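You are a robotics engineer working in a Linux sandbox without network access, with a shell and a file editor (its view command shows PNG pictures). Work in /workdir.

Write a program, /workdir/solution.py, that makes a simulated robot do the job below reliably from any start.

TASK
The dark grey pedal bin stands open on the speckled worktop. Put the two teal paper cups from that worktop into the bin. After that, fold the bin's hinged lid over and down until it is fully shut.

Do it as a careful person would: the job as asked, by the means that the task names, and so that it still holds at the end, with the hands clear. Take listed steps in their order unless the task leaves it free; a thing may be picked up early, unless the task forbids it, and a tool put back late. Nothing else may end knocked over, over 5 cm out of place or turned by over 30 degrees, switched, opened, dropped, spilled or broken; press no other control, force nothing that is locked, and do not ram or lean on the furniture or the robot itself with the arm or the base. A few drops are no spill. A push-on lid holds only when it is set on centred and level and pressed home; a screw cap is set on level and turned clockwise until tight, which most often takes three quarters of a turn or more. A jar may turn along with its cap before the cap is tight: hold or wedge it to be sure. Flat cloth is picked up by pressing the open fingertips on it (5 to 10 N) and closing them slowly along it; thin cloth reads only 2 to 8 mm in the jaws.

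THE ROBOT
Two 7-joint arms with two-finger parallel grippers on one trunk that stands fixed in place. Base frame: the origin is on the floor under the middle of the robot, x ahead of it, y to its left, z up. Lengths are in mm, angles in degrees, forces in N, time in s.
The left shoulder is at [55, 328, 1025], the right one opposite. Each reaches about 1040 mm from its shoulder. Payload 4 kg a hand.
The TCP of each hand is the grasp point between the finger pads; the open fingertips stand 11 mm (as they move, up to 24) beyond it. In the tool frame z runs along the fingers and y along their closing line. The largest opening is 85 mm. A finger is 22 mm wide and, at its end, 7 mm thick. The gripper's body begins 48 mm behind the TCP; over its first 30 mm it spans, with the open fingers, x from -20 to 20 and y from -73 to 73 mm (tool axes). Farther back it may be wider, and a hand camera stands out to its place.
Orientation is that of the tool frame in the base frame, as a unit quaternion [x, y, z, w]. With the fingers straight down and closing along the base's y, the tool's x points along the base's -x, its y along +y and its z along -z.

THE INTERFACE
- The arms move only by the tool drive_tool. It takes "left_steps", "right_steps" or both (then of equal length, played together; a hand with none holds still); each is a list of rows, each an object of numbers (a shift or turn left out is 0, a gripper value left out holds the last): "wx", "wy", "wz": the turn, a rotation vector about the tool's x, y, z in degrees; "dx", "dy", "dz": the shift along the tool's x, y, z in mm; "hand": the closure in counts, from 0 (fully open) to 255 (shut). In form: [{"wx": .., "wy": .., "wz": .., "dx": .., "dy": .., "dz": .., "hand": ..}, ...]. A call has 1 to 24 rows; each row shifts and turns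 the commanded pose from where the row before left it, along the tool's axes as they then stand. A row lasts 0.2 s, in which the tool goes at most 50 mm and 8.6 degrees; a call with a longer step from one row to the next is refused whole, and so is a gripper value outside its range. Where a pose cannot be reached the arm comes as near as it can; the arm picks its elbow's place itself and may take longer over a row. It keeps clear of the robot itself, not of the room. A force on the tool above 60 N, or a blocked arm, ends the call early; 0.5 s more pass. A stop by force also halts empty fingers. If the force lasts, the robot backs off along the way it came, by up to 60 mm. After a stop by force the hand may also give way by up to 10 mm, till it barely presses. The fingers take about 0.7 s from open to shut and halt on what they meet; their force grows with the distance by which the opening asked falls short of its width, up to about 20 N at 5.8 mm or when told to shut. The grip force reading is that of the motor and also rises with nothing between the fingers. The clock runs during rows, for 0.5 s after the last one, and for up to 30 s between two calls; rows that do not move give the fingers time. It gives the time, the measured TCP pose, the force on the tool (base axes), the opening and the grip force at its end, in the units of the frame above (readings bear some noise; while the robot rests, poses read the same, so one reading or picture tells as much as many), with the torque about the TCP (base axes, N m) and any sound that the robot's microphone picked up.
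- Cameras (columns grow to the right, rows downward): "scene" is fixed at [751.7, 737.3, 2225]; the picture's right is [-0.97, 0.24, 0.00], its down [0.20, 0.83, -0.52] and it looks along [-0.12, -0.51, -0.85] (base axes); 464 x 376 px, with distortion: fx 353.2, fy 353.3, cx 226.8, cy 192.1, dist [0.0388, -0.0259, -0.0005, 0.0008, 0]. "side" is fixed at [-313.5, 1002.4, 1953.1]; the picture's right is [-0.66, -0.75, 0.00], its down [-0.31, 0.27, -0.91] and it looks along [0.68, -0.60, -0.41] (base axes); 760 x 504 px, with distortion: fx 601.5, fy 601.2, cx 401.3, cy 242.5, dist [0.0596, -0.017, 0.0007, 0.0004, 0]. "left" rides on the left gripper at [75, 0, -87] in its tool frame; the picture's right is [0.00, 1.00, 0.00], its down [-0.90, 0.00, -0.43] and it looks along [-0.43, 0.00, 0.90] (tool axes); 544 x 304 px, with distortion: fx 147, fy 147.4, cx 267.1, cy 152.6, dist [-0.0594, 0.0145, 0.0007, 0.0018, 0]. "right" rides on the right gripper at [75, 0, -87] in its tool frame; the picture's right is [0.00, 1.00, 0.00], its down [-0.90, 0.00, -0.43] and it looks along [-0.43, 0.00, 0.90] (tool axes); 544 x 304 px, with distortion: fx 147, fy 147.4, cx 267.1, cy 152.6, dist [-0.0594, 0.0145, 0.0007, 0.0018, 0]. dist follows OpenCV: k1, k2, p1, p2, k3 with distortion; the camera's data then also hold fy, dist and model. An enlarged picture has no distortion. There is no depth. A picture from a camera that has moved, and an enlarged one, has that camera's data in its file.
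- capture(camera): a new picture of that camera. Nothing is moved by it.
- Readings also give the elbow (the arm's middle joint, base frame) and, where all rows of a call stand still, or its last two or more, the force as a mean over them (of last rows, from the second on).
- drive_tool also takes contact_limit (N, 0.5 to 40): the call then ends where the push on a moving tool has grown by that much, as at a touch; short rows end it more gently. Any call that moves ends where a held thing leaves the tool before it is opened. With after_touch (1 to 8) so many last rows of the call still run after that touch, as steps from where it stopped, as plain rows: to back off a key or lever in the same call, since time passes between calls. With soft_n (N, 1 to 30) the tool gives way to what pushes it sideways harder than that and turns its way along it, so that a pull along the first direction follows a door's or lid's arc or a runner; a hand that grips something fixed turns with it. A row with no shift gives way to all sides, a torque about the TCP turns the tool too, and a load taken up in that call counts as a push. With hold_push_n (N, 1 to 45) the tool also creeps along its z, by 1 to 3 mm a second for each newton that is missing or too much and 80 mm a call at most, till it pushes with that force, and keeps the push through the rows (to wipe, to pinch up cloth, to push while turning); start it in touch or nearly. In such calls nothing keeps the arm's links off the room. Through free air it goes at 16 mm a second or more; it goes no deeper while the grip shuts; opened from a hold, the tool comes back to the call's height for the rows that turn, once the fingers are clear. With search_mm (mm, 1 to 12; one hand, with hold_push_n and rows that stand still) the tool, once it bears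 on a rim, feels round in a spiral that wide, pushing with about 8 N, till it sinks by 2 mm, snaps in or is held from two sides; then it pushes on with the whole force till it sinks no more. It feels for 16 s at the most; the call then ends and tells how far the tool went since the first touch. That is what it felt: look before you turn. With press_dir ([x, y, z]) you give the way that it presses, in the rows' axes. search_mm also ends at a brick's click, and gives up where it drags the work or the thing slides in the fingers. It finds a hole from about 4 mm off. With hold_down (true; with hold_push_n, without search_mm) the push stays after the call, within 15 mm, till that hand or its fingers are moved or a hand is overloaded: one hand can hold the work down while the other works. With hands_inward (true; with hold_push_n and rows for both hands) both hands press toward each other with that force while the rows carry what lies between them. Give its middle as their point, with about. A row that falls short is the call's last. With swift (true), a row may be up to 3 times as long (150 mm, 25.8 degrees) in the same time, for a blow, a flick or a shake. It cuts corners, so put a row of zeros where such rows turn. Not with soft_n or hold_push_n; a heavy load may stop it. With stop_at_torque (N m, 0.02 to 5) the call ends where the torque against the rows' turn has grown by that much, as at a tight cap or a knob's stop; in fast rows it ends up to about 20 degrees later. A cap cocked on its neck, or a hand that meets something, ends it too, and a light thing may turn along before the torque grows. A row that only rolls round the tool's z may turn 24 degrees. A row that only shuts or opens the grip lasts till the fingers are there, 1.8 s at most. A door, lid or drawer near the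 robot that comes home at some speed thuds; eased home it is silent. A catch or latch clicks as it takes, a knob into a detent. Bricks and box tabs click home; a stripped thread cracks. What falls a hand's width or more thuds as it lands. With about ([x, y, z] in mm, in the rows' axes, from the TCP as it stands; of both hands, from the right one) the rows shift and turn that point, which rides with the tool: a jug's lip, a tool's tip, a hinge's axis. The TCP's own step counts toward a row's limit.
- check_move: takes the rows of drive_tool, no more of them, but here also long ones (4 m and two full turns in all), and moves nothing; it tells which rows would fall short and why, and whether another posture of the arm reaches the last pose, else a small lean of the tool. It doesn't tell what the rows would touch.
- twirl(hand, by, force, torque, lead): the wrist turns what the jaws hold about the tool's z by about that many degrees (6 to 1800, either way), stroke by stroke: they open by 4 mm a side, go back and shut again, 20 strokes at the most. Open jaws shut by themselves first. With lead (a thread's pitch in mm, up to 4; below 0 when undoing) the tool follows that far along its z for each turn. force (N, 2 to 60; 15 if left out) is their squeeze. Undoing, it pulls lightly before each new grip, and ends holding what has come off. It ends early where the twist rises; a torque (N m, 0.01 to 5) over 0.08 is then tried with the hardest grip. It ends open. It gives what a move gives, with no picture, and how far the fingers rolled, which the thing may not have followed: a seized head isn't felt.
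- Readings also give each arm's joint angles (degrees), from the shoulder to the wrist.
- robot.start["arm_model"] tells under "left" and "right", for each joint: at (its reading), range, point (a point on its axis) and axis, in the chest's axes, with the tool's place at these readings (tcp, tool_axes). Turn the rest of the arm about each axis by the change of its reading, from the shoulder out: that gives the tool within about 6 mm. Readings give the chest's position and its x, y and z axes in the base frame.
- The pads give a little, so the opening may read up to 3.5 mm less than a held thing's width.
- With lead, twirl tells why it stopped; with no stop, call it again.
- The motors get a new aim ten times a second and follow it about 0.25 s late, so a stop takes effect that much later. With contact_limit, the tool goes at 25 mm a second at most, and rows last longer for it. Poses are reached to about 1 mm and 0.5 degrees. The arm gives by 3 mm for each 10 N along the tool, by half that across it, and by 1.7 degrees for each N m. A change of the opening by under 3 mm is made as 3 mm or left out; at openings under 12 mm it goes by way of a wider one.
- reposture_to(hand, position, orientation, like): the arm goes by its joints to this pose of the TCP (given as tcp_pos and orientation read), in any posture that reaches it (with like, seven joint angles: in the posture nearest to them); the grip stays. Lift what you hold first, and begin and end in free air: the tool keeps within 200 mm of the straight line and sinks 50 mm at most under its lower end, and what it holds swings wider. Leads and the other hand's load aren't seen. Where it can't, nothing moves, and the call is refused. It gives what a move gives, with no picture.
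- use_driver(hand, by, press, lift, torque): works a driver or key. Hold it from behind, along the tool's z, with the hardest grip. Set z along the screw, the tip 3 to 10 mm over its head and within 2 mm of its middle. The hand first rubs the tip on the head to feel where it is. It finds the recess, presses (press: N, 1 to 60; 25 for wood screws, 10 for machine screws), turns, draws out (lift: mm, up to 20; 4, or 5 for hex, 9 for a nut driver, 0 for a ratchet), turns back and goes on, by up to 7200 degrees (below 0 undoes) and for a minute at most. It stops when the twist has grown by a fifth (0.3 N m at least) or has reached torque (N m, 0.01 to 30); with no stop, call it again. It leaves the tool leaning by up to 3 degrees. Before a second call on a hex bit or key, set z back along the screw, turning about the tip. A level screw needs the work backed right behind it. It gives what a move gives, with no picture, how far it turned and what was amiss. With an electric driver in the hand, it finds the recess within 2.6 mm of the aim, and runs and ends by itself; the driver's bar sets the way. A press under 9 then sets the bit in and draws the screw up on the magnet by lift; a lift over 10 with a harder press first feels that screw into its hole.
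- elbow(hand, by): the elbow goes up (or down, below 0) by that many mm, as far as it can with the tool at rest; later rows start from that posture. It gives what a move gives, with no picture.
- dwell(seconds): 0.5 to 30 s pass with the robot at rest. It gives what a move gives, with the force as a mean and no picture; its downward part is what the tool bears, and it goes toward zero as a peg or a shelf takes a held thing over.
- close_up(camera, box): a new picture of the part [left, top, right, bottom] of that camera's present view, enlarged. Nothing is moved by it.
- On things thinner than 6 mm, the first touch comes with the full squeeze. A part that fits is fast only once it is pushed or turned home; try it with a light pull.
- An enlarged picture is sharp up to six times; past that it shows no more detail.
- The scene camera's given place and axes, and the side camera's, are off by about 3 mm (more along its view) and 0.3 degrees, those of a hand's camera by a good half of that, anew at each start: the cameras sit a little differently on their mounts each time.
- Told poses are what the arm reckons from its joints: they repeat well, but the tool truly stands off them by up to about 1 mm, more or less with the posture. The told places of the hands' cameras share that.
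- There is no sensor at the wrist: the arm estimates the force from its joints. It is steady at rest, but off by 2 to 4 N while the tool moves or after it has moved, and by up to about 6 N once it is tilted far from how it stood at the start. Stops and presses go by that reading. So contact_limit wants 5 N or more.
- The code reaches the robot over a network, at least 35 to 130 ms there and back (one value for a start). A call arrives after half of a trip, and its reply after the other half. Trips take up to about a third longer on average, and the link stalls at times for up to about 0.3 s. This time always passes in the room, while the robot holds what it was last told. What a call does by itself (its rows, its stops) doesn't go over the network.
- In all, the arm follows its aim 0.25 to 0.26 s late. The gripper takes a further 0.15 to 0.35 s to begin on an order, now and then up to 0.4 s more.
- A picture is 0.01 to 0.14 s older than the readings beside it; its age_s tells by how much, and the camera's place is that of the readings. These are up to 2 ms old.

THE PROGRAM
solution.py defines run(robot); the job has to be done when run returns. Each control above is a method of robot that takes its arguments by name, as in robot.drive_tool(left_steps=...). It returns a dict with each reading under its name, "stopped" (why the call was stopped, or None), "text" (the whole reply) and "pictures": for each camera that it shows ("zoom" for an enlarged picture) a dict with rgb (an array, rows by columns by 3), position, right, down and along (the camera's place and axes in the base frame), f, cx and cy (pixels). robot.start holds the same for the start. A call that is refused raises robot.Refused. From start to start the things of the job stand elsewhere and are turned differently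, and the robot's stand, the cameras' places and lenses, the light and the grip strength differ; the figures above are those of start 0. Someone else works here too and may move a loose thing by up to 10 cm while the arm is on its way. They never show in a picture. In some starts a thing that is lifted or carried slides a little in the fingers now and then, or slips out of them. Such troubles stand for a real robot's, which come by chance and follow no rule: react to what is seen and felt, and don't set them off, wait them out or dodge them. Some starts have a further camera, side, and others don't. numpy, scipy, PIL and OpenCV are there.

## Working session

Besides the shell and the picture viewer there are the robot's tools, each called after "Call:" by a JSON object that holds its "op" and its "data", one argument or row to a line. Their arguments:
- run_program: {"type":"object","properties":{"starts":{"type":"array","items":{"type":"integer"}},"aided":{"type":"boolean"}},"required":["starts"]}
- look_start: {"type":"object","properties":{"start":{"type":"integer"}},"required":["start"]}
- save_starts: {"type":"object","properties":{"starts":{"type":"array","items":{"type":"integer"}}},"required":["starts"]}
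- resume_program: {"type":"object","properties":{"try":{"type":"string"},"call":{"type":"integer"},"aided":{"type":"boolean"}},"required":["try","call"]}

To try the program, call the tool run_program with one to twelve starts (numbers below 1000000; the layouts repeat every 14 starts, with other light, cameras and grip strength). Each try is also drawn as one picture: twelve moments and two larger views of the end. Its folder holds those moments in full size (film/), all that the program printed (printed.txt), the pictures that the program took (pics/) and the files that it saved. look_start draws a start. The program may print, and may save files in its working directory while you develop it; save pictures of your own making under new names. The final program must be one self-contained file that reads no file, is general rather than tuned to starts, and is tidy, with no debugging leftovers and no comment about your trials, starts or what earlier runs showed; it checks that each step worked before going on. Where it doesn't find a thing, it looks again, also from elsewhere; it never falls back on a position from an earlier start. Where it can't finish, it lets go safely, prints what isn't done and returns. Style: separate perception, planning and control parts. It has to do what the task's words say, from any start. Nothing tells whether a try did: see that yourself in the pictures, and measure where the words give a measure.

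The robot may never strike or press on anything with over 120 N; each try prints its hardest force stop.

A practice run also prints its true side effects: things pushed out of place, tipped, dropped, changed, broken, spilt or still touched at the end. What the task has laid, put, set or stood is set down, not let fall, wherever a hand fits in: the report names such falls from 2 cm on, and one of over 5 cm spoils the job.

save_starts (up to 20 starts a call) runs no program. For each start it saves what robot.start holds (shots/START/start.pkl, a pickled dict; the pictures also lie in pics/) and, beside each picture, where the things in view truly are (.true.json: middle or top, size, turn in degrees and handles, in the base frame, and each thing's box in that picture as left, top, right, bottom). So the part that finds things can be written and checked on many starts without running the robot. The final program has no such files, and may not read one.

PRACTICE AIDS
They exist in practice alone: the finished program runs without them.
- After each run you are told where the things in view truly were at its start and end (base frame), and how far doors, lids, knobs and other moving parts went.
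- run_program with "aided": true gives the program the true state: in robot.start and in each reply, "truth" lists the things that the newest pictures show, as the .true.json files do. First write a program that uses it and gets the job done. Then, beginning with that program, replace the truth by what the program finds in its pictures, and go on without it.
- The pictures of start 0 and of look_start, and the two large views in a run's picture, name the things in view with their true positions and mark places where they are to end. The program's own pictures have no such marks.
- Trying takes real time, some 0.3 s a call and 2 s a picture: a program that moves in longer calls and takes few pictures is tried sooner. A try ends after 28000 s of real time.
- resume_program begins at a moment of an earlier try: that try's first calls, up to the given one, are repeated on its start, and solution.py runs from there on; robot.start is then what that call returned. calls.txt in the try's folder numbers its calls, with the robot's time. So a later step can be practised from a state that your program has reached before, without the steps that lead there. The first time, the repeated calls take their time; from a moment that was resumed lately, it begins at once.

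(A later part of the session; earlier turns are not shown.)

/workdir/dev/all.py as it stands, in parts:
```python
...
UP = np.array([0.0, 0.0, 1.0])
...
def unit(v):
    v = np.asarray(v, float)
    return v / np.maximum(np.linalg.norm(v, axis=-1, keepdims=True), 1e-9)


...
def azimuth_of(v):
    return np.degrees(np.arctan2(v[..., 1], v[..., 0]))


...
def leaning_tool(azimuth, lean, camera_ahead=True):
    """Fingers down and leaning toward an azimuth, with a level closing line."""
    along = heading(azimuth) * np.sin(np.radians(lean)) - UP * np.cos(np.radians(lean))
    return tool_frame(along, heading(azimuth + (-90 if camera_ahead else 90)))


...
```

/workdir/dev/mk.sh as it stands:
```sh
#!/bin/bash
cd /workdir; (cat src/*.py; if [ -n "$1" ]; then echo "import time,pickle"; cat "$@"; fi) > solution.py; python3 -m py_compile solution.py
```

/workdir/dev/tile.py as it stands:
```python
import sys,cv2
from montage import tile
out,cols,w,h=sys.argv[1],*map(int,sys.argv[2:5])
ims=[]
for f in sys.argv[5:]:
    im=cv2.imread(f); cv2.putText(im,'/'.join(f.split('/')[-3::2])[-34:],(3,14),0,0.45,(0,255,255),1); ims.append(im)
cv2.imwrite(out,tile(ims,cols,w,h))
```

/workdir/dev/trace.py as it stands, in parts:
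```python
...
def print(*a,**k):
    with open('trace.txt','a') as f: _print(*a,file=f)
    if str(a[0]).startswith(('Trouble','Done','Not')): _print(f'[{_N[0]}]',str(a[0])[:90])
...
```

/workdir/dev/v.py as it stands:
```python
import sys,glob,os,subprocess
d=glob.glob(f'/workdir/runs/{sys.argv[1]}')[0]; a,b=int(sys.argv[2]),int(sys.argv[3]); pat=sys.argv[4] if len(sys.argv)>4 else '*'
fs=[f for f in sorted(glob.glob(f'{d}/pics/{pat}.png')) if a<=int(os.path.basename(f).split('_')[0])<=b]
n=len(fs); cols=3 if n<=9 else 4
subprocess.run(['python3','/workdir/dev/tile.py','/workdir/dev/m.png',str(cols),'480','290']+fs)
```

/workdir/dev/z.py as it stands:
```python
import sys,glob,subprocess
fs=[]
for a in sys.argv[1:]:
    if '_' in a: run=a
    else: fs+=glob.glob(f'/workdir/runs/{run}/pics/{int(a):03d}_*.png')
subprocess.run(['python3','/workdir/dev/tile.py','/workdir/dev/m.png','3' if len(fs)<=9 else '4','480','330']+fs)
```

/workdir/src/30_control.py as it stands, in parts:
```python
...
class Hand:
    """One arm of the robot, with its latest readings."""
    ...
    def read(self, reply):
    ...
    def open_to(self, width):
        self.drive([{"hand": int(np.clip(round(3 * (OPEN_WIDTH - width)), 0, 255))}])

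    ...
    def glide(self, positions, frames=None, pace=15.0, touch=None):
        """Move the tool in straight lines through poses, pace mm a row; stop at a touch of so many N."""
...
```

```bash
cd /workdir/dev; ls ../runs/023_start5/pics/*zoom.png | xargs -n1 basename | cut -c1-3| tr '\n' ' '; sed -n '112,126p;162,172p' ../runs/023_start5/calls.txt | tr '\n' ';'; grep look_at_cup ../runs/023_start5/trace.txt
```

```text
024 025 026 027 028 029 030 032 033 045 049 056 066 081 082 083 084 085 086 087 089 090 099 102 116 117 118 119 120 121 122 123 124 133 136 160 170 171 172 173 174 175 176 177 178 187 191 198 217 226 227 228 229 230 231 232 233 234 235 236 237 246 249 256 264 278 279 280 281 282 283 284 285 286 287 288 289 297 300 325 335 336 337 338 339 340 341 342 343 344 345 346 354 357 372 373 374 375 376 377 378 379 380 381 382 383 390 394 112 161.9 s close_up;113 165.4 s drive_tool;114 165.5 s capture;115 165.6 s close_up;116 168.4 s drive_tool;117 170.4 s drive_tool;118 171.5 s drive_tool;119 172.9 s drive_tool;120 174.3 s drive_tool;121 175.6 s drive_tool;122 176.8 s drive_tool;123 178.1 s drive_tool;124 179.4 s drive_tool;125 180.6 s drive_tool;126 182.2 s drive_tool;162 228.5 s drive_tool;163 228.5 s capture;164 228.7 s close_up;165 231.3 s drive_tool;166 233.3 s drive_tool;167 234.3 s drive_tool;168 237.1 s drive_tool;169 238.1 s drive_tool;170 238.2 s capture;171 238.2 s close_up;172 239.8 s reposture_to;[38] look_at_cup 0.3s [847.8 -11.9 949. ] [0.0, -0.0, 1.0]
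[41] look_at_cup 0.3s [847.8 -12.3 949. ] [0.0, -0.0, 1.0]
[82] look_at_cup 0.3s [628.5  17.8 949. ] [0.0, 0.0, 1.0]
[112] look_at_cup 0.2s [704.6  23.2 949. ] [0.0, 0.0, 1.0]
[115] look_at_cup 0.4s [704.2  22.8 949. ] [0.0, 0.0, 1.0]
[161] look_at_cup 0.4s [710.2  14.2 949. ] [0.0, 0.0, 1.0]
[164] look_at_cup 0.3s [709.8  14.2 949. ] [0.0, 0.0, 1.0]
[216] look_at_cup 0.3s [743.2 174.5 949. ] [-0.0, 0.0, 1.0]
[219] look_at_cup 0.3s [743.6 174.3 949. ] [-0.0, 0.0, 1.0]
[264] look_at_cup 0.3s [631.3  16.8 949. ] [0.0, 0.0, 1.0]
[267] look_at_cup 0.3s [631.3  16.4 949. ] [0.0, 0.0, 1.0]
[318] look_at_cup 0.3s [628.7  12.4 949. ] [0.0, 0.0, 1.0]
[321] look_at_cup 0.3s [628.3  12.6 949. ] [0.0, 0.0, 1.0]
[353] look_at_cup 0.4s [628.9  11.  949. ] [0.0, 0.0, 1.0]
[356] look_at_cup 0.3s [628.9  12.  949. ] [0.0, 0.0, 1.0]
```

```bash
cd /workdir/dev; python3 z.py 023_start5 49 56 136 191 198 249 256 264 300 357 394 160
```

```text
(no output)
```

View /workdir/dev/m.png

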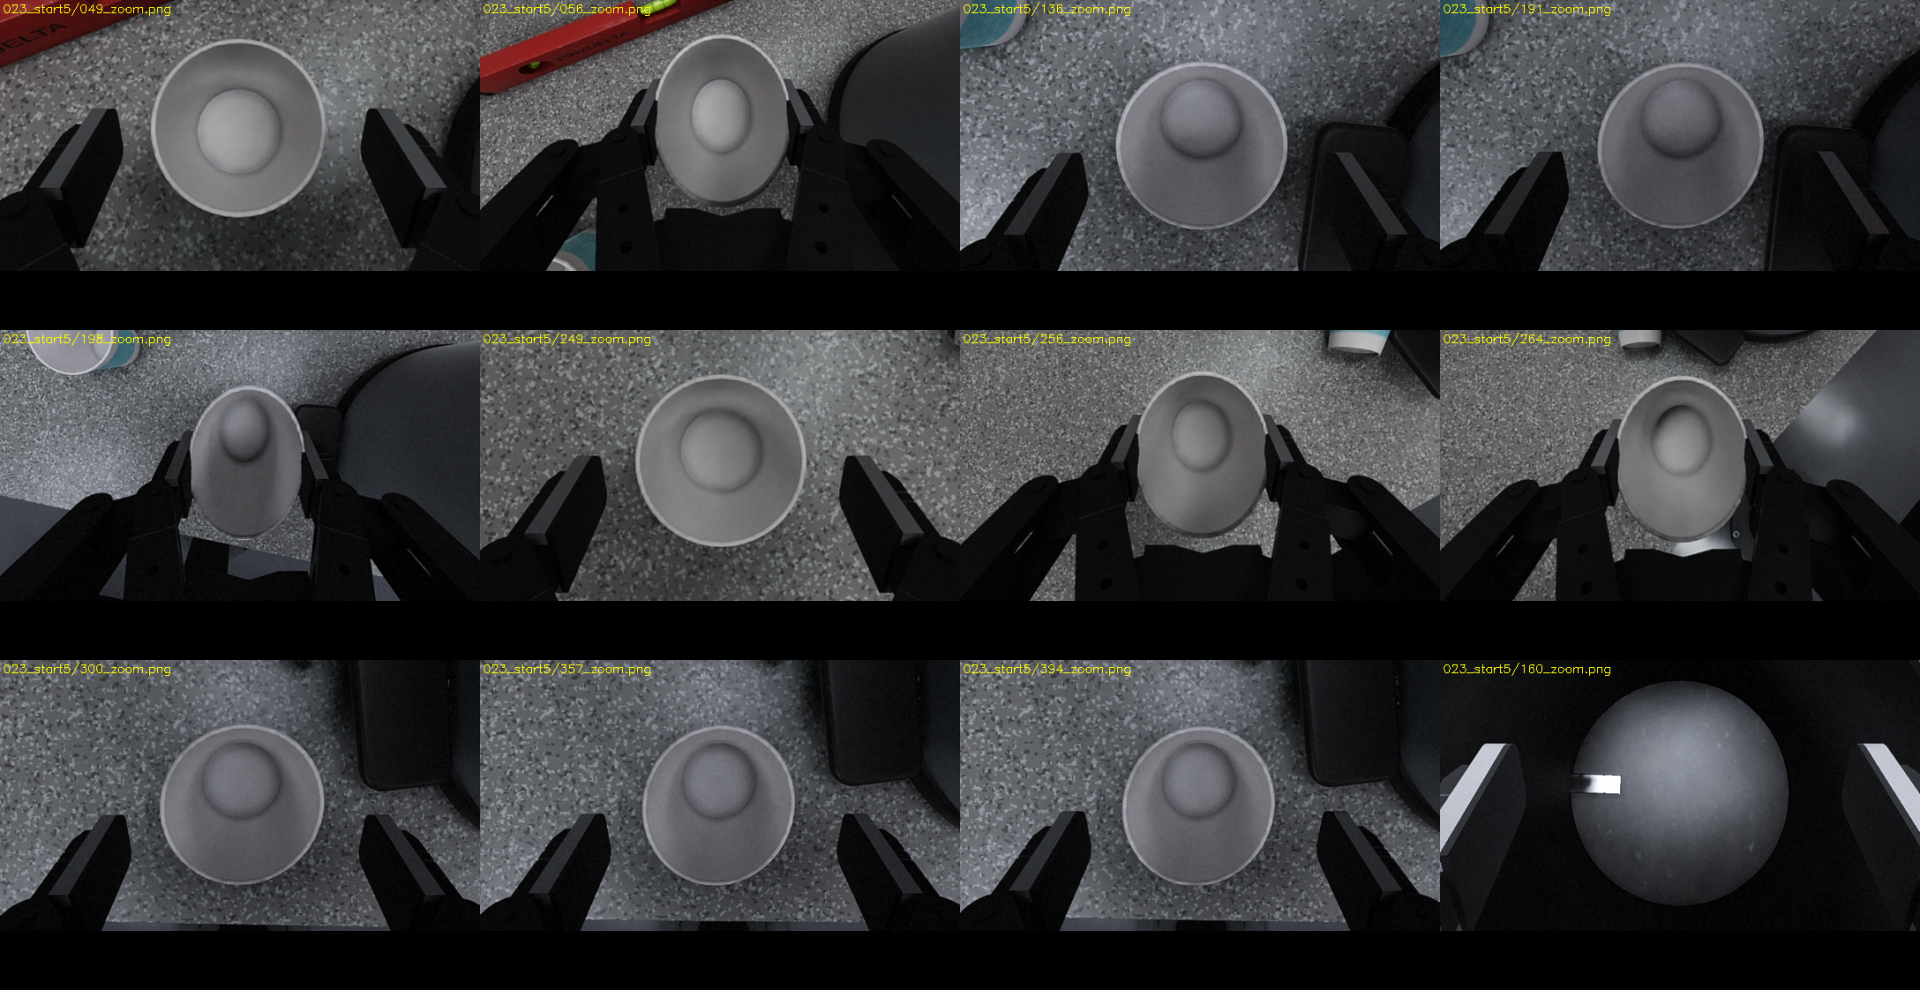

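```bash
cd /workdir; cat > dev/x1.py <<'E'
W=WIDTH
def run(robot):
    s=robot.start
    def rd(r): 
        print(r['clock'],r['right_tcp_pos'],r['right_gripper_width'],r['right_grasp_force'],r['right_ft_force'],r['stopped'],[(t['centre'],t['tilt']) for t in r.get('truth',[]) if 'cup' in t['name']][-1:])
    s=robot.drive_tool(right_steps=[dict(hand=round(3*(85-W)))]); rd(s)
    A=Rotation.from_quat(s['right_orientation']).as_matrix()
    d=unit(1.5*UP-A[:,2])@A*8.5
    r=robot.drive_tool(right_steps=[dict(dx=d[0],dy=d[1],dz=d[2])]*13); rd(r)
E
sed 's/WIDTH/57.4/' dev/x1.py > dev/x1a.py; dev/mk.sh dev/x1a.py
```

```text
(no output)
```

Call:
{"op": "resume_program", "data": {
  "try": "014_start12",
  "call": 97,
  "aided": true
}}

```text
start 12: the program ran to its end; ended at 143 s after 2 calls; force stops 0; side effects: spare cup is still touched; picture: runs/024_start12/film.png
truly, at the start (base frame, mm): spare paper cup middle [452.0, 155.0, 949.0], turned 89.0 degrees; pedal bin middle [604.0, -316.0, 1082.0], turned -91.0 degrees; spare paper cup middle [563.0, 59.0, 949.0], turned -117.0 degrees; pedal bin lid middle [752.0, -320.0, 1384.0], turned to 94.0 degrees (shut 0.0, open 94.0); pedal middle [454.0, -312.0, 949.0], turned to -0.0 degrees (shut 0.0, open 6.0)
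truly, at the end (base frame, mm): spare paper cup middle [578.0, -353.0, 973.0], turned 71.0 degrees; pedal bin middle [604.0, -316.0, 1082.0], turned -91.0 degrees; spare paper cup middle [548.0, 59.0, 1056.0], turned -118.0 degrees; pedal bin lid middle [752.0, -320.0, 1384.0], turned to 94.0 degrees (shut 0.0, open 94.0); top right studio unit drawer middle [626.0, 199.0, 779.0], slid to 0.0 (shut 0.0, open 475.0); spirit level middle [808.0, -133.0, 936.0], turned -90.0 degrees; pedal middle [454.0, -312.0, 949.0], turned to -0.0 degrees (shut 0.0, open 6.0)
truly, parts that move: pedal bin lid turns from 0 (shut) to 94 (open) degrees: 94 at the start, 94 to 94 on the way, 94 at the end; pedal turns from 0 (shut) to 6 (open) degrees: -0 at the start, -0 to -0 on the way, -0 at the end; top right studio unit drawer slides from 0 (shut) to 475 (open) mm: 0 at the start, 0 to 0 on the way, 0 at the end; second right studio unit drawer slides from 0 (shut) to 475 (open) mm: 0 at the start, 0 to 0 on the way, 0 at the end
139.8 [565.0, 61.7, 980.0] 58.8 4.4 [-1.0, 0.0, 3.9] None [([563.0, 62.0, 949.0], 0)]
143.1 [550.1, 59.2, 1086.9] 58.8 3.9 [-0.5, -0.7, 0.2] None [([548.0, 59.0, 1056.0], 0)]
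```

```bash
cd /workdir; sed 's/WIDTH/54/' dev/x1.py > dev/x1a.py; dev/mk.sh dev/x1a.py
```

```text
(no output)
```

Call:
{"op": "resume_program", "data": {
  "try": "014_start12",
  "call": 97,
  "aided": true
}}

```text
start 12: the program ran to its end; ended at 144 s after 2 calls; force stops 0; side effects: spare cup is still touched; picture: runs/025_start12/film.png
truly, at the start (base frame, mm): spare paper cup middle [452.0, 155.0, 949.0], turned 89.0 degrees; pedal bin middle [604.0, -316.0, 1082.0], turned -91.0 degrees; spare paper cup middle [563.0, 59.0, 949.0], turned -117.0 degrees; pedal bin lid middle [752.0, -320.0, 1384.0], turned to 94.0 degrees (shut 0.0, open 94.0); pedal middle [454.0, -312.0, 949.0], turned to -0.0 degrees (shut 0.0, open 6.0)
truly, at the end (base frame, mm): pedal bin middle [604.0, -316.0, 1082.0], turned -91.0 degrees; spare paper cup middle [553.0, 63.0, 1035.0], turned -119.0 degrees; pedal bin lid middle [752.0, -320.0, 1384.0], turned to 94.0 degrees (shut 0.0, open 94.0); top right studio unit drawer middle [626.0, 199.0, 779.0], slid to 0.0 (shut 0.0, open 475.0); spirit level middle [808.0, -133.0, 936.0], turned -90.0 degrees; pedal middle [454.0, -312.0, 949.0], turned to -0.0 degrees (shut 0.0, open 6.0)
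truly, parts that move: pedal bin lid turns from 0 (shut) to 94 (open) degrees: 94 at the start, 94 to 94 on the way, 94 at the end; pedal turns from 0 (shut) to 6 (open) degrees: -0 at the start, -0 to -0 on the way, -0 at the end; top right studio unit drawer slides from 0 (shut) to 475 (open) mm: 0 at the start, 0 to 0 on the way, 0 at the end; second right studio unit drawer slides from 0 (shut) to 475 (open) mm: 0 at the start, 0 to 0 on the way, 0 at the end
139.8 [565.0, 61.7, 980.4] 56.5 6.3 [-1.0, -0.1, 4.6] None [([564.0, 62.0, 949.0], 0)]
143.7 [550.8, 60.5, 1086.1] 57.2 1.0 [-0.7, -2.0, 0.8] None [([551.0, 63.0, 1041.0], 4)]
```

```bash
cd /workdir; sed 's/WIDTH/60/' dev/x1.py > dev/x1a.py; dev/mk.sh dev/x1a.py
```

```text
(no output)
```

Call:
{"op": "resume_program", "data": {
  "try": "014_start12",
  "call": 97,
  "aided": true
}}

```text
start 12: the program ran to its end; ended at 143 s after 2 calls; force stops 0; side effects: spare cup is still touched; picture: runs/026_start12/film.png
truly, at the start (base frame, mm): spare paper cup middle [452.0, 155.0, 949.0], turned 89.0 degrees; pedal bin middle [604.0, -316.0, 1082.0], turned -91.0 degrees; spare paper cup middle [563.0, 59.0, 949.0], turned -117.0 degrees; pedal bin lid middle [752.0, -320.0, 1384.0], turned to 94.0 degrees (shut 0.0, open 94.0); pedal middle [454.0, -312.0, 949.0], turned to -0.0 degrees (shut 0.0, open 6.0)
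truly, at the end (base frame, mm): pedal bin middle [604.0, -316.0, 1082.0], turned -91.0 degrees; spare paper cup middle [549.0, 59.0, 1058.0], turned -118.0 degrees; pedal bin lid middle [752.0, -320.0, 1384.0], turned to 94.0 degrees (shut 0.0, open 94.0); top right studio unit drawer middle [626.0, 199.0, 779.0], slid to 0.0 (shut 0.0, open 475.0); spirit level middle [808.0, -133.0, 936.0], turned -90.0 degrees; pedal middle [454.0, -312.0, 949.0], turned to -0.0 degrees (shut 0.0, open 6.0)
truly, parts that move: pedal bin lid turns from 0 (shut) to 94 (open) degrees: 94 at the start, 94 to 94 on the way, 94 at the end; pedal turns from 0 (shut) to 6 (open) degrees: -0 at the start, -0 to -0 on the way, -0 at the end; top right studio unit drawer slides from 0 (shut) to 475 (open) mm: 0 at the start, 0 to 0 on the way, 0 at the end; second right studio unit drawer slides from 0 (shut) to 475 (open) mm: 0 at the start, 0 to 0 on the way, 0 at the end
139.8 [565.0, 61.6, 979.3] 61.2 3.1 [-0.7, 0.1, 3.7] None [([563.0, 62.0, 949.0], 0)]
143.1 [550.8, 59.5, 1087.2] 61.2 2.4 [-1.6, -1.0, 0.2] None [([549.0, 59.0, 1058.0], 0)]
```

```bash
cd /workdir; cat > dev/x1.py <<'E'
def run(robot):
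    s=robot.start
    def rd(r,w): 
        print(w,r['clock'],r['right_tcp_pos'],r['right_gripper_width'],r['right_grasp_force'],r['right_ft_force'],r['stopped'],[(t['centre'],t['tilt'],t['yaw'],t['size']) for t in r.get('truth',[]) if 'cup' in t['name'] and t['centre'][1]<100],r['text'].count('crack'))
    rd(s,85)
    for w in (72,68,64,60,56.5,53):
        s=robot.drive_tool(right_steps=[dict(hand=round(3*(85-w)))]); rd(s,w)
        if w<66: rd(robot.dwell(seconds=0.5),w)
        robot.close_up(camera='right',box=[180,100,360,300])
E
dev/mk.sh dev/x1.py
```

```text
(no output)
```

Call:
{"op": "resume_program", "data": {
  "try": "023_start5",
  "call": 116,
  "aided": true
}}

```text
start 5: the program ran to its end; ended at 182 s after 16 calls; force stops 0; side effects: spare cup broken; spare cup is still touched; picture: runs/027_start5/film.png
truly, at the start (base frame, mm): spare paper cup middle [744.0, 175.0, 949.0], turned -72.0 degrees; pedal bin middle [703.0, -215.0, 1082.0], turned -172.0 degrees; spare paper cup middle [848.0, -11.0, 949.0], turned 44.0 degrees; pedal bin lid middle [724.0, -361.0, 1384.0], turned to 94.0 degrees (shut 0.0, open 94.0); pedal middle [682.0, -66.0, 949.0], turned to -0.0 degrees (shut 0.0, open 6.0)
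truly, at the end (base frame, mm): spare paper cup middle [744.0, 175.0, 949.0], turned -72.0 degrees; pedal bin middle [703.0, -215.0, 1082.0], turned -172.0 degrees; spare paper cup middle [707.0, 23.0, 949.0], turned 29.0 degrees; pedal bin lid middle [724.0, -361.0, 1384.0], turned to 94.0 degrees (shut 0.0, open 94.0); pedal middle [682.0, -66.0, 949.0], turned to -0.0 degrees (shut 0.0, open 6.0); spirit level middle [958.0, 17.0, 936.0], turned -90.0 degrees; top right studio unit drawer middle [776.0, 349.0, 779.0], slid to 0.0 (shut 0.0, open 475.0); used mixing tub middle [1000.0, 321.0, 964.0], turned -90.0 degrees
truly, parts that move: pedal bin lid turns from 0 (shut) to 94 (open) degrees: 94 at the start, 94 to 94 on the way, 94 at the end; pedal turns from 0 (shut) to 6 (open) degrees: -0 at the start, -0 to -0 on the way, -0 at the end; top right studio unit drawer slides from 0 (shut) to 475 (open) mm: 0 at the start, 0 to 0 on the way, 0 at the end
85 168.4 [704.7, 22.7, 978.8] 85.3 0.1 [-0.2, -0.9, 2.5] None [([705.0, 25.0, 949.0], 0, 28.0, [70.0, 69.0, 78.0])] 0
72 169.6 [704.9, 22.3, 978.9] 72.5 0.0 [-1.7, -1.5, 3.6] None [([705.0, 24.0, 949.0], 0, 28.0, [70.0, 69.0, 78.0])] 0
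68 171.0 [704.9, 22.3, 979.3] 68.7 0.8 [-1.8, -1.5, 4.1] None [([706.0, 23.0, 949.0], 0, 28.0, [70.0, 69.0, 78.0])] 0
64 172.5 [704.4, 22.4, 978.2] 69.9 2.2 [-1.1, -0.6, 0.6] stopped in row 1 (right hand): the held thing left the tool; the commanded pose is now the measured one [([706.0, 23.0, 949.0], 0, 28.0, [70.0, 69.0, 78.0])] 0
64 173.6 [704.3, 22.3, 978.3] 64.4 1.5 [-2.8, 0.6, 3.6] None [([706.0, 23.0, 949.0], 0, 28.0, [70.0, 69.0, 78.0])] 0
60 176.0 [703.7, 21.6, 977.9] 61.5 0.0 [0.3, -0.9, 1.0] None [([706.0, 23.0, 949.0], 0, 28.0, [70.0, 69.0, 78.0])] 0
60 177.1 [704.6, 22.1, 978.2] 60.3 2.2 [-0.4, 0.1, 2.1] None [([707.0, 23.0, 949.0], 0, 28.0, [70.0, 69.0, 78.0])] 0
56.5 178.3 [704.1, 22.0, 979.0] 54.8 24.5 [0.1, 0.4, 3.8] None [([707.0, 23.0, 949.0], 0, 28.0, [70.0, 69.0, 78.0])] 0
56.5 179.4 [704.0, 22.2, 978.5] 58.3 3.8 [-1.4, -1.6, 2.6] None [([707.0, 23.0, 950.0], 0, 28.0, [70.0, 69.0, 78.0])] 1
53 180.7 [704.0, 22.3, 979.0] 53.9 4.7 [-1.6, -1.7, 3.6] None [([707.0, 23.0, 949.0], 0, 29.0, [70.0, 69.0, 78.0])] 0
53 181.8 [704.0, 22.3, 979.0] 53.9 4.4 [-1.5, -1.6, 4.1] None [([707.0, 23.0, 949.0], 0, 29.0, [70.0, 69.0, 78.0])] 0
```

```bash
cd /workdir/dev; python3 v.py 027_start5 0 999 '*zoom'; grep -h "grip\|route\|Trouble\|held\|set_down" ../runs/023_start{2,4,0}/trace.txt | cut -c1-130
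```

```text
[26] route 14.6s left lean 30 cost 8 spot [530. 110.]
[37] grip 0.0s w 58.5 f 6.2
Trouble: the left arm stopped: stopped in row 12 (left hand): the held thing left the tool; the commanded pose is now the measured
[41] fit_held_cup 0.2s [-6.6  0.  18.7] 3deg
[49] set_down [ 528.   111.5 1001.3] cup bottom 911.5 f 3.0
[67] route 4.2s right lean 20 cost 11 spot None
[80] grip 0.0s w 58.5 f 5.9
[83] fit_held_cup 0.3s [-3.8  0.   4.1] 0deg
[101] set_down [ 600.5 -114.9 1015.1] cup bottom 935.8 f 4.8
[125] route 9.1s left lean 50 cost 14 spot [560. 110.]
[138] grip 0.0s w 57.9 f 5.3
[141] fit_held_cup 0.2s [2.3 0.  1.4] 2deg
Trouble: the left arm stopped: stopped (left hand): the held thing left the tool; the commanded pose is now the measured one.
[153] grip 0.0s w 32.1 f 0.0
Trouble: the left arm finds no clear way.
[168] route 17.4s left lean 50 cost 23 spot [500. 120.]
[180] grip 0.0s w 54.0 f 10.8
[183] fit_held_cup 0.2s [-4.5  0.   4.2] 3deg
[192] fit_held_cup 0.3s [0.4 0.  4.2] 1deg
[193] set_down [493.  108.7 944.3] cup bottom 910.8 f 5.4
[210] route 6.4s right lean 20 cost 11 spot None
[222] grip 0.0s w 46.5 f 8.9
[225] fit_held_cup 0.2s [-1.9  0.   3. ] 3deg
[247] set_down [ 672.2 -109.5 1008.5] cup bottom 938.5 f 5.0
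[26] route 11.1s right lean 50 cost 18 spot [ 730. -480.]
[41] grip 0.0s w 57.6 f 4.3
[60] set_down [ 729.  -479.4  979.5] cup bottom 911.6 f 3.3
[79] route 4.9s right lean 20 cost 12 spot None
[92] grip 0.0s w 57.6 f 4.5
[112] fit_held_cup 0.2s [-3.9  0.  -1.6] 3deg
[119] set_down [ 620.9 -284.6 1011.7] cup bottom 938.0 f 4.2
[145] route 9.6s left lean 40 cost 16 spot [710. -50.]
[158] grip 0.0s w 58.0 f 4.4
Trouble: the left arm stopped: stopped in row 5 (left hand): the held thing left the tool; the commanded pose is now the measured 
[166] grip 0.0s w 36.0 f 0.1
[192] route 9.1s right lean 50 cost 17 spot [ 710. -480.]
[206] grip 0.0s w 57.6 f 5.5
[226] set_down [ 709.8 -480.7  982.3] cup bottom 912.0 f 4.2
[242] route 6.4s right lean 20 cost 12 spot None
Trouble: the cup is no longer as it was.
[266] route 6.0s right lean 10 cost 26 spot None
[280] grip 0.0s w 57.6 f 5.9
[302] fit_held_cup 0.3s [-9.4  0.   2.5] 8deg
[309] set_down [ 551.7 -242.8 1015.6] cup bottom 937.0 f 3.9
[27] route 7.5s left lean 10 cost 10 spot None
[39] grip 0.0s w 60.8 f 8.0
[59] set_down [ 666.3  131.7 1010.9] cup bottom 937.1 f 4.5
[82] route 11.1s left lean 30 cost 11 spot [640. 480.]
Trouble: the cup is no longer as it was.
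[110] route 12.3s left lean 30 cost 11 spot [660. 390.]
[123] grip 0.0s w 58.0 f 5.0
[134] fit_held_cup 0.2s [-1.1  0.   3. ] 1deg
[135] set_down [658.4 388.9 985.2] cup bottom 911.3 f 3.6
[151] route 5.3s left lean 10 cost 13 spot None
[163] grip 0.0s w 57.1 f 4.4
[188] set_down [ 699.7   65.6 1013.1] cup bottom 939.1 f 4.2
```

View /workdir/dev/m.png

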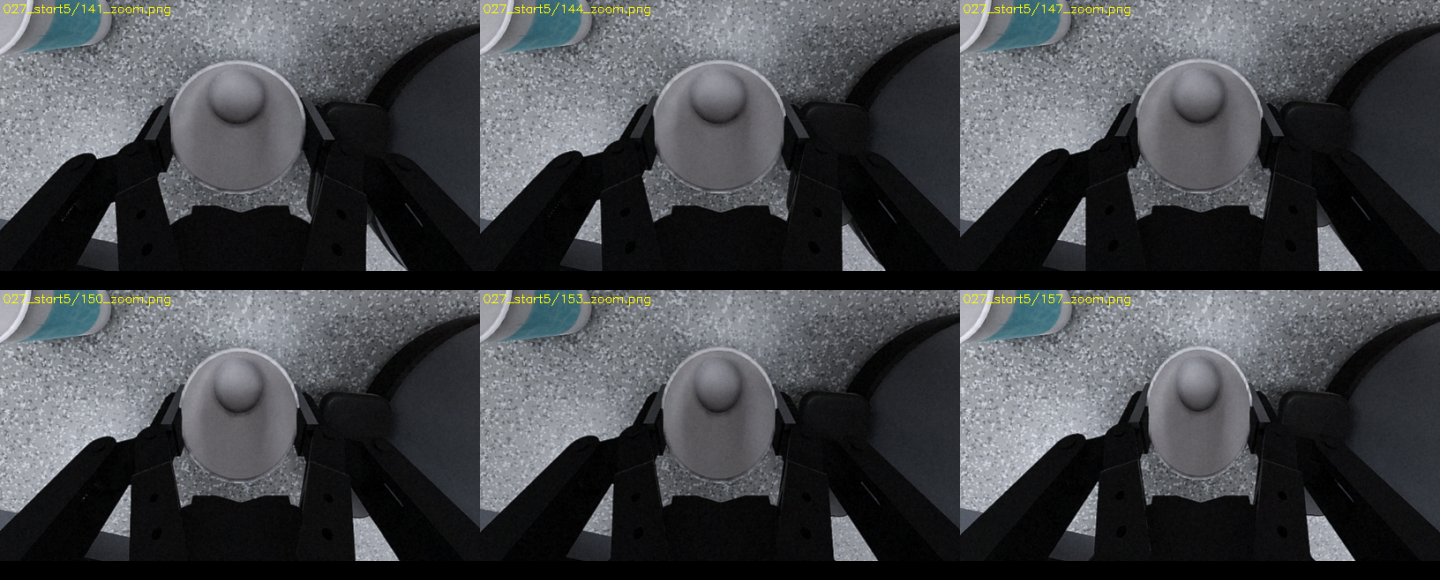

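```bash
cd /workdir; cat > dev/x1.py <<'E'
def run(robot):
    s0=pickle.load(open('/workdir/shots/5/start.pkl','rb')); now=robot.start
    class R:
        start=s0; Refused=robot.Refused
        def __getattr__(s,n):
            def f(**k):
                r=getattr(robot,n)(**k); s.last=r
                if 'crack' in r['text']: print('CRACK')
                return r|{'stopped':None}
            return f
    r=R(); h=Hand(r,'right'); h.read(now)
    cup=lambda:np.array([t['centre'] for t in r.last['truth'] if 'cup' in t['name'] and t['centre'][1]<100][0])
    r.dwell(seconds=0.5); r.capture(camera='right')
    az=azimuth_of(h.axes[:,2])
    for depth,lean,dz in ((10,20,0),(20,20,0),(30,20,0),(2,20,0),(10,0,0),(10,35,0),(10,20,-30),(10,20,30),(10,20,0)):
        A=leaning_tool(az+dz,lean); c=cup()
        h.glide(c+UP*75,A); h.glide(c+UP*(39-depth),A)
        out=[]
        for w in (66,62):
            h.open_to(w); out.append(f'|{w}: {h.width}/{h.squeeze}'+('!' if r.last['stopped'] else ''))
            for k in range(4):
                h.read(r.dwell(seconds=0.5)); out.append(f'{h.width}/{h.squeeze}'+('!' if r.last['stopped'] else ''))
        print(depth,lean,dz,*out)
        h.open_to(85); h.glide(c+UP*75,A)
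E
dev/mk.sh dev/x1.py
```

```text
(no output)
```

Call:
{"op": "resume_program", "data": {
  "try": "023_start5",
  "call": 116,
  "aided": true
}}

```text
start 5: the program crashed; ended at 240 s after 60 calls; force stops 0; side effects: none; picture: runs/028_start5/film.png
truly, at the start (base frame, mm): spare paper cup middle [744.0, 175.0, 949.0], turned -72.0 degrees; pedal bin middle [703.0, -215.0, 1082.0], turned -172.0 degrees; spare paper cup middle [848.0, -11.0, 949.0], turned 44.0 degrees; pedal bin lid middle [724.0, -361.0, 1384.0], turned to 94.0 degrees (shut 0.0, open 94.0); pedal middle [682.0, -66.0, 949.0], turned to -0.0 degrees (shut 0.0, open 6.0)
truly, at the end (base frame, mm): spare paper cup middle [744.0, 175.0, 949.0], turned -72.0 degrees; pedal bin middle [703.0, -215.0, 1082.0], turned -172.0 degrees; spare paper cup middle [725.0, 32.0, 949.0], turned 30.0 degrees; pedal bin lid middle [724.0, -361.0, 1384.0], turned to 94.0 degrees (shut 0.0, open 94.0); pedal middle [682.0, -66.0, 949.0], turned to -0.0 degrees (shut 0.0, open 6.0); spirit level middle [958.0, 17.0, 936.0], turned -90.0 degrees; top right studio unit drawer middle [776.0, 349.0, 779.0], slid to 0.0 (shut 0.0, open 475.0); used mixing tub middle [1000.0, 321.0, 964.0], turned -90.0 degrees
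truly, parts that move: pedal bin lid turns from 0 (shut) to 94 (open) degrees: 94 at the start, 94 to 94 on the way, 94 at the end; pedal turns from 0 (shut) to 6 (open) degrees: -0 at the start, -0 to -0 on the way, -0 at the end; top right studio unit drawer slides from 0 (shut) to 475 (open) mm: 0 at the start, 0 to 0 on the way, 0 at the end
10 20 0 |66: 68.7/0.0! 65.2/1.5 65.2/2.1 65.2/1.1 65.2/1.2 |62: 61.5/3.1 61.5/3.4 61.5/3.4 61.5/3.1 61.5/3.0
20 20 0 |66: 66.4/1.0 66.4/0.8 66.4/1.1 66.4/0.7 66.4/0.4 |62: 69.9/2.3! 61.2/6.5 63.5/6.8 60.9/3.5 60.9/3.6
30 20 0 |66: 66.4/0.8 66.4/0.0 66.4/0.0 66.4/0.2 66.4/0.0 |62: 61.5/0.7 61.2/0.6 61.2/0.4 61.2/0.2 61.2/0.6
2 20 0 |66: 66.7/1.8 66.4/1.1 66.4/1.2 66.4/1.4 66.4/1.2 |62: 71.3/0.1! 61.2/2.7 61.2/3.2 61.2/2.6 61.2/3.6
Traceback (most recent call last):
  File "solution.py", line 1663, in run
    h.glide(c+UP*75,A); h.glide(c+UP*(39-depth),A)
                        ~~~~~~~^^^^^^^^^^^^^^^^^^^
  File "solution.py", line 1289, in glide
    raise Trouble(f"the {self.name} hand fell short of its aim")
<run_path>.Trouble: the right hand fell short of its aim
```

```bash
cd /workdir; ls; wc -l src/*.py dev/*.py; cat src/00_head.py src/30_control.py
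```

```text
__pycache__
dev
pics
runs
shots
solution.py
src
start0
   135 src/00_head.py
   307 src/10_see.py
   122 src/12_see.py
   371 src/20_plan.py
   270 src/22_plan.py
   142 src/30_control.py
   298 src/40_job.py
  1639 dev/all.py
    51 dev/base.py
    29 dev/e1.py
    29 dev/e2.py
    52 dev/e3.py
    22 dev/e4.py
    24 dev/e5.py
    22 dev/grid.py
    11 dev/grid2.py
    22 dev/grid3.py
     6 dev/io_.py
    23 dev/kin.py
    38 dev/lib.py
    15 dev/montage.py
     8 dev/res.py
     7 dev/sub.py
     9 dev/t_bin.py
     8 dev/t_cup.py
     9 dev/t_fold.py
    16 dev/t_low.py
     8 dev/t_s.py
     7 dev/tile.py
    17 dev/top.py
    50 dev/trace.py
     5 dev/v.py
    24 dev/x1.py
     9 dev/x1a.py
    26 dev/x2.py
     6 dev/z.py
  3837 total
"""Put two paper cups into a pedal bin, then fold its lid shut.

Lengths are in mm, angles in degrees, places in the robot's base frame.
The file has four parts: shapes, perception, planning, and control with the job itself.
"""
import contextlib
import itertools
from dataclasses import dataclass, field, replace

import cv2
import numpy as np
from scipy import ndimage
from scipy.spatial.transform import Rotation

# ======================================================================================
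# Shapes: what the things of the job measure, and small geometric helpers
# ======================================================================================

UP = np.array([0.0, 0.0, 1.0])
HANDS = ("left", "right")
CUP_COUNT = 2

WORKTOP_Z = 910.0
BIN_FLOOR_Z = WORKTOP_Z + 24.0
BIN_RIM_Z = WORKTOP_Z + 345.0
BIN_INNER, BIN_OUTER = 115.0, 125.0
PEDAL_BAR = (58.0, BIN_INNER)  # on the bin's floor, from the middle away from the hinge
HINGE_Z = BIN_RIM_Z + 4.0
LID_RADIUS, LID_OPEN, LID_UNDERSIDE = 123.5, 94.0, -1.0
LID_DOME = ([0.0, 50.0, 85.0, 112.0, LID_RADIUS], [38.0, 35.0, 29.0, 18.0, 9.0])  # radius, height
TAB_END, TAB_HALF_WIDTH = 270.0, 36.0
CUP_HALF, CUP_FOOT, CUP_MOUTH, CUP_LIP = 39.0, 24.5, 34.0, 36.0
CUP_BAND = (-26.0, 21.0)  # the teal band, along the axis from the cup's middle
CUP_LEAN = np.degrees(np.arctan2(CUP_LIP - CUP_FOOT, 2 * CUP_HALF))  # of one on its side


def unit(v):
    v = np.asarray(v, float)
    return v / np.maximum(np.linalg.norm(v, axis=-1, keepdims=True), 1e-9)


def dot(a, b):
    return np.einsum("...i,...i->...", a, b)


def heading(azimuth):
    """The level unit vector(s) of an azimuth."""
    a = np.radians(azimuth)
    return np.stack([np.cos(a), np.sin(a), np.zeros_like(a)], -1)


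def azimuth_of(v):
    return np.degrees(np.arctan2(v[..., 1], v[..., 0]))


def angle_between(a, b):
    return np.degrees(np.arccos(np.clip(dot(unit(a), unit(b)), -1, 1)))


def turn(axis, angle):
    return Rotation.from_rotvec(unit(axis) * angle, degrees=True).as_matrix()


def at_height(xy, z):
    xy = np.asarray(xy, float)[..., :2]
    return np.concatenate([xy, np.full_like(xy[..., :1], z)], -1)


def tool_frame(along, closing):
    """Tool axes as columns, from the fingers' direction and roughly their closing line."""
    z = unit(along)
    x = unit(np.cross(closing, z))
    return np.stack([x, np.cross(z, x), z], -1)


def leaning_tool(azimuth, lean, camera_ahead=True):
    """Fingers down and leaning toward an azimuth, with a level closing line."""
    along = heading(azimuth) * np.sin(np.radians(lean)) - UP * np.cos(np.radians(lean))
    return tool_frame(along, heading(azimuth + (-90 if camera_ahead else 90)))


def cup_radius(along):
    return np.interp(along, [-CUP_HALF, CUP_HALF], [CUP_FOOT, CUP_MOUTH])


def cup_drop(axis_z):
    """How far a cup's lowest point lies under its middle, from its axis' upward part."""
    level = np.sqrt(np.maximum(1 - axis_z ** 2, 1e-6))
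    return np.maximum(CUP_HALF * axis_z + CUP_FOOT * level, -CUP_HALF * axis_z + CUP_LIP * level)


@dataclass
class Cup:
    """A cup's middle and its axis from foot to mouth, in the base or in the tool frame."""
    middle: np.ndarray
    axis: np.ndarray

    def seen_from(self, position, axes):
        return Cup((self.middle - position) @ axes, self.axis @ axes)

    def carried_by(self, position, axes):
        return Cup(position + self.middle @ axes.T, self.axis @ axes.T)

    @property
    def lying(self):
        return abs(self.axis[2]) < 0.7


@dataclass
class Bin:
    """The bin's place, the azimuth from its middle to the hinge, and the lid's angle."""
    xy: np.ndarray
    hinge: float
    lid: float = LID_OPEN

    @property
    def mouth(self):
        return at_height(self.xy, BIN_RIM_Z)

    @property
    def pivot(self):
        return at_height(self.xy, HINGE_Z) + BIN_OUTER * heading(self.hinge)

    def lid_axes(self, angle=None):
        """The lid's directions: from hinge to tab, along the hinge, and out of its dome."""
        a = np.radians(self.lid if angle is None else angle)[..., None]
        back = heading(self.hinge)
        return UP * np.sin(a) - back * np.cos(a), heading(self.hinge + 90), UP * np.cos(a) + back * np.sin(a)

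    def lid_point(self, out, across, up, angle=None):
        a, b, c = self.lid_axes(angle)
        out, across, up = (np.asarray(v, float)[..., None] for v in (out, across, up))
        return self.pivot + out * a + across * b + up * c


# ======================================================================================
# Control: moves of one hand, each checked against the readings
# ======================================================================================

GRIP_FORCE = 4.0
TOUCH = 12.0


class Trouble(Exception):
    """A step did not go as planned."""


class Stopped(Trouble):
    """The robot ended a move early."""


class Hand:
    """One arm of the robot, with its latest readings."""

    def __init__(self, robot, name):
        self.robot, self.name = robot, name
        self.arm = Arm(robot.start, name)
        self.load = None  # the cup in its fingers, in the tool frame
        self.trail = []  # the poses by which it came here from free air
        self.read(robot.start)

    def read(self, reply):
        self.q = np.array(reply[f"{self.name}_joint angles"], float)
        self.position = np.array(reply[f"{self.name}_tcp_pos"], float)
        self.axes = Rotation.from_quat(reply[f"{self.name}_orientation"]).as_matrix()
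        self.width = reply[f"{self.name}_gripper_width"]
        self.squeeze = reply[f"{self.name}_grasp_force"]
        if reply["stopped"]:
            raise Stopped(f"the {self.name} arm stopped: {reply['stopped']}")

    @property
    def body(self):
        return Body(self.arm, min(self.width, OPEN_WIDTH), self.load)

    @property
    def held_cup(self):
        return self.load.carried_by(self.position, self.axes)

    def order(self, control, **arguments):
        try:
            self.read(getattr(self.robot, control)(**arguments))
        except self.robot.Refused as refusal:
            raise Trouble(f"the {self.name} arm refused a move: {refusal}") from refusal

    def drive(self, rows, **options):
        for first in range(0, len(rows), 24):
            self.order("drive_tool", **{f"{self.name}_steps": rows[first:first + 24]}, **options)

    def open_to(self, width):
        self.drive([{"hand": int(np.clip(round(3 * (OPEN_WIDTH - width)), 0, 255))}])

    def grip(self, first_width):
        """Shut on a soft thing, little by little, till it is held gently; tell whether it is."""
        for width in np.arange(first_width, max(first_width - 22, 25), -3.5):
            self.open_to(width)
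            if self.squeeze > GRIP_FORCE:
                return True
        return False

    def still_holds(self):
        """Whether the load is still there, with the grip made good if it has slackened."""
        return self.squeeze > 0.6 * GRIP_FORCE or self.grip(self.width - 3.5)

    def glide(self, positions, frames=None, pace=15.0, touch=None):
        """Move the tool in straight lines through poses, pace mm a row; stop at a touch of so many N."""
        positions = np.reshape(positions, (-1, 3))
        frames = np.broadcast_to(self.axes if frames is None else frames, (len(positions), 3, 3))
        rows, here, axes = [], self.position, self.axes
        for position, frame in zip(positions, frames):
            twist = Rotation.from_matrix(axes.T @ frame).as_rotvec(degrees=True)
            count = int(max(np.linalg.norm(position - here) / pace, np.linalg.norm(twist) / (0.25 * pace))) + 1
            for _ in range(count):
                values = [*((position - here) @ axes / count), *(twist / count)]
                rows.append(dict(zip(("dx", "dy", "dz", "wx", "wy", "wz"), map(float, values))))
                axes = axes @ Rotation.from_rotvec(twist / count, degrees=True).as_matrix()
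            here = position
        self.drive(rows, **({"contact_limit": touch} if touch else {}))
        if np.linalg.norm(self.position - positions[-1]) > 8:
            raise Trouble(f"the {self.name} hand fell short of its aim")

    def feel_toward(self, positions, frames=None, touch=TOUCH):
        """Glide slowly into a tight place and remember the way."""
        positions = np.reshape(positions, (-1, 3))
        frames = np.broadcast_to(self.axes if frames is None else frames, (len(positions), 3, 3))
        self.trail = [*(self.trail or [(self.position, self.axes)]), *zip(positions, frames)]
        self.glide(positions, frames, pace=5.0, touch=touch)

    def set_down(self, positions, frames):
        """Lower the load along poses; it may touch down a little before the last."""
        try:
            self.feel_toward(positions, frames)
        except Trouble:
            if np.linalg.norm(self.position - self.trail[-1][0]) > 12:
                raise

    def let_go(self):
        """Open the jaws, and tell where the cup was."""
        cup, self.load = self.held_cup, None
        self.open_to(OPEN_WIDTH)
        return cup

    def back_out(self):
        """Go back along the remembered way."""
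        if self.trail:
            positions, frames = map(np.array, zip(*self.trail))
            legs = np.diff(positions, axis=0)
            shares = np.clip(dot(self.position - positions[:-1], legs) / (dot(legs, legs) + 1e-6), 0, 1)
            misses = np.linalg.norm(positions[:-1] + shares[:, None] * legs - self.position, axis=-1)
            self.glide(positions[np.argmin(misses)::-1], frames[np.argmin(misses)::-1], pace=9.0)
            self.trail = []

    def follow(self, path):
        """Go along a joint path through free air, in hops that stay close to it."""
        tools = self.arm.tool(path)[0]
        here = 0
        while here < len(path) - 1:
            ahead = here + 1
            while ahead + 1 < len(path):
                direct = self.arm.tool(np.linspace(path[here], path[ahead + 1], ahead + 2 - here))[0]
                if np.abs(path[ahead + 1] - path[here]).max() > 28 or np.abs(direct - tools[here:ahead + 2]).max() > 8:
                    break
                ahead += 1
            self.hop(path[ahead])
            here = ahead

    def hop(self, q):
        """Take a nearby posture by the joints. Where the robot chooses another, ask again, then set the elbow."""
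        position, axes = self.arm.tool(q)
        for attempt in range(3):
            if attempt == 2 and np.abs(self.q - q).max() < 45:
                self.order("elbow", hand=self.name, by=float(self.arm.elbow(q)[2] - self.arm.elbow(self.q)[2]))
            else:
                self.order("reposture_to", hand=self.name, position=position.tolist(), like=q.tolist(),
                           orientation=Rotation.from_matrix(axes).as_quat().tolist())
            if np.linalg.norm(self.arm.elbow(self.q) - self.arm.elbow(q)) < 35 and np.abs(self.q - q).max() < 40:
                return
        raise Trouble(f"the {self.name} arm took another posture than planned")
```

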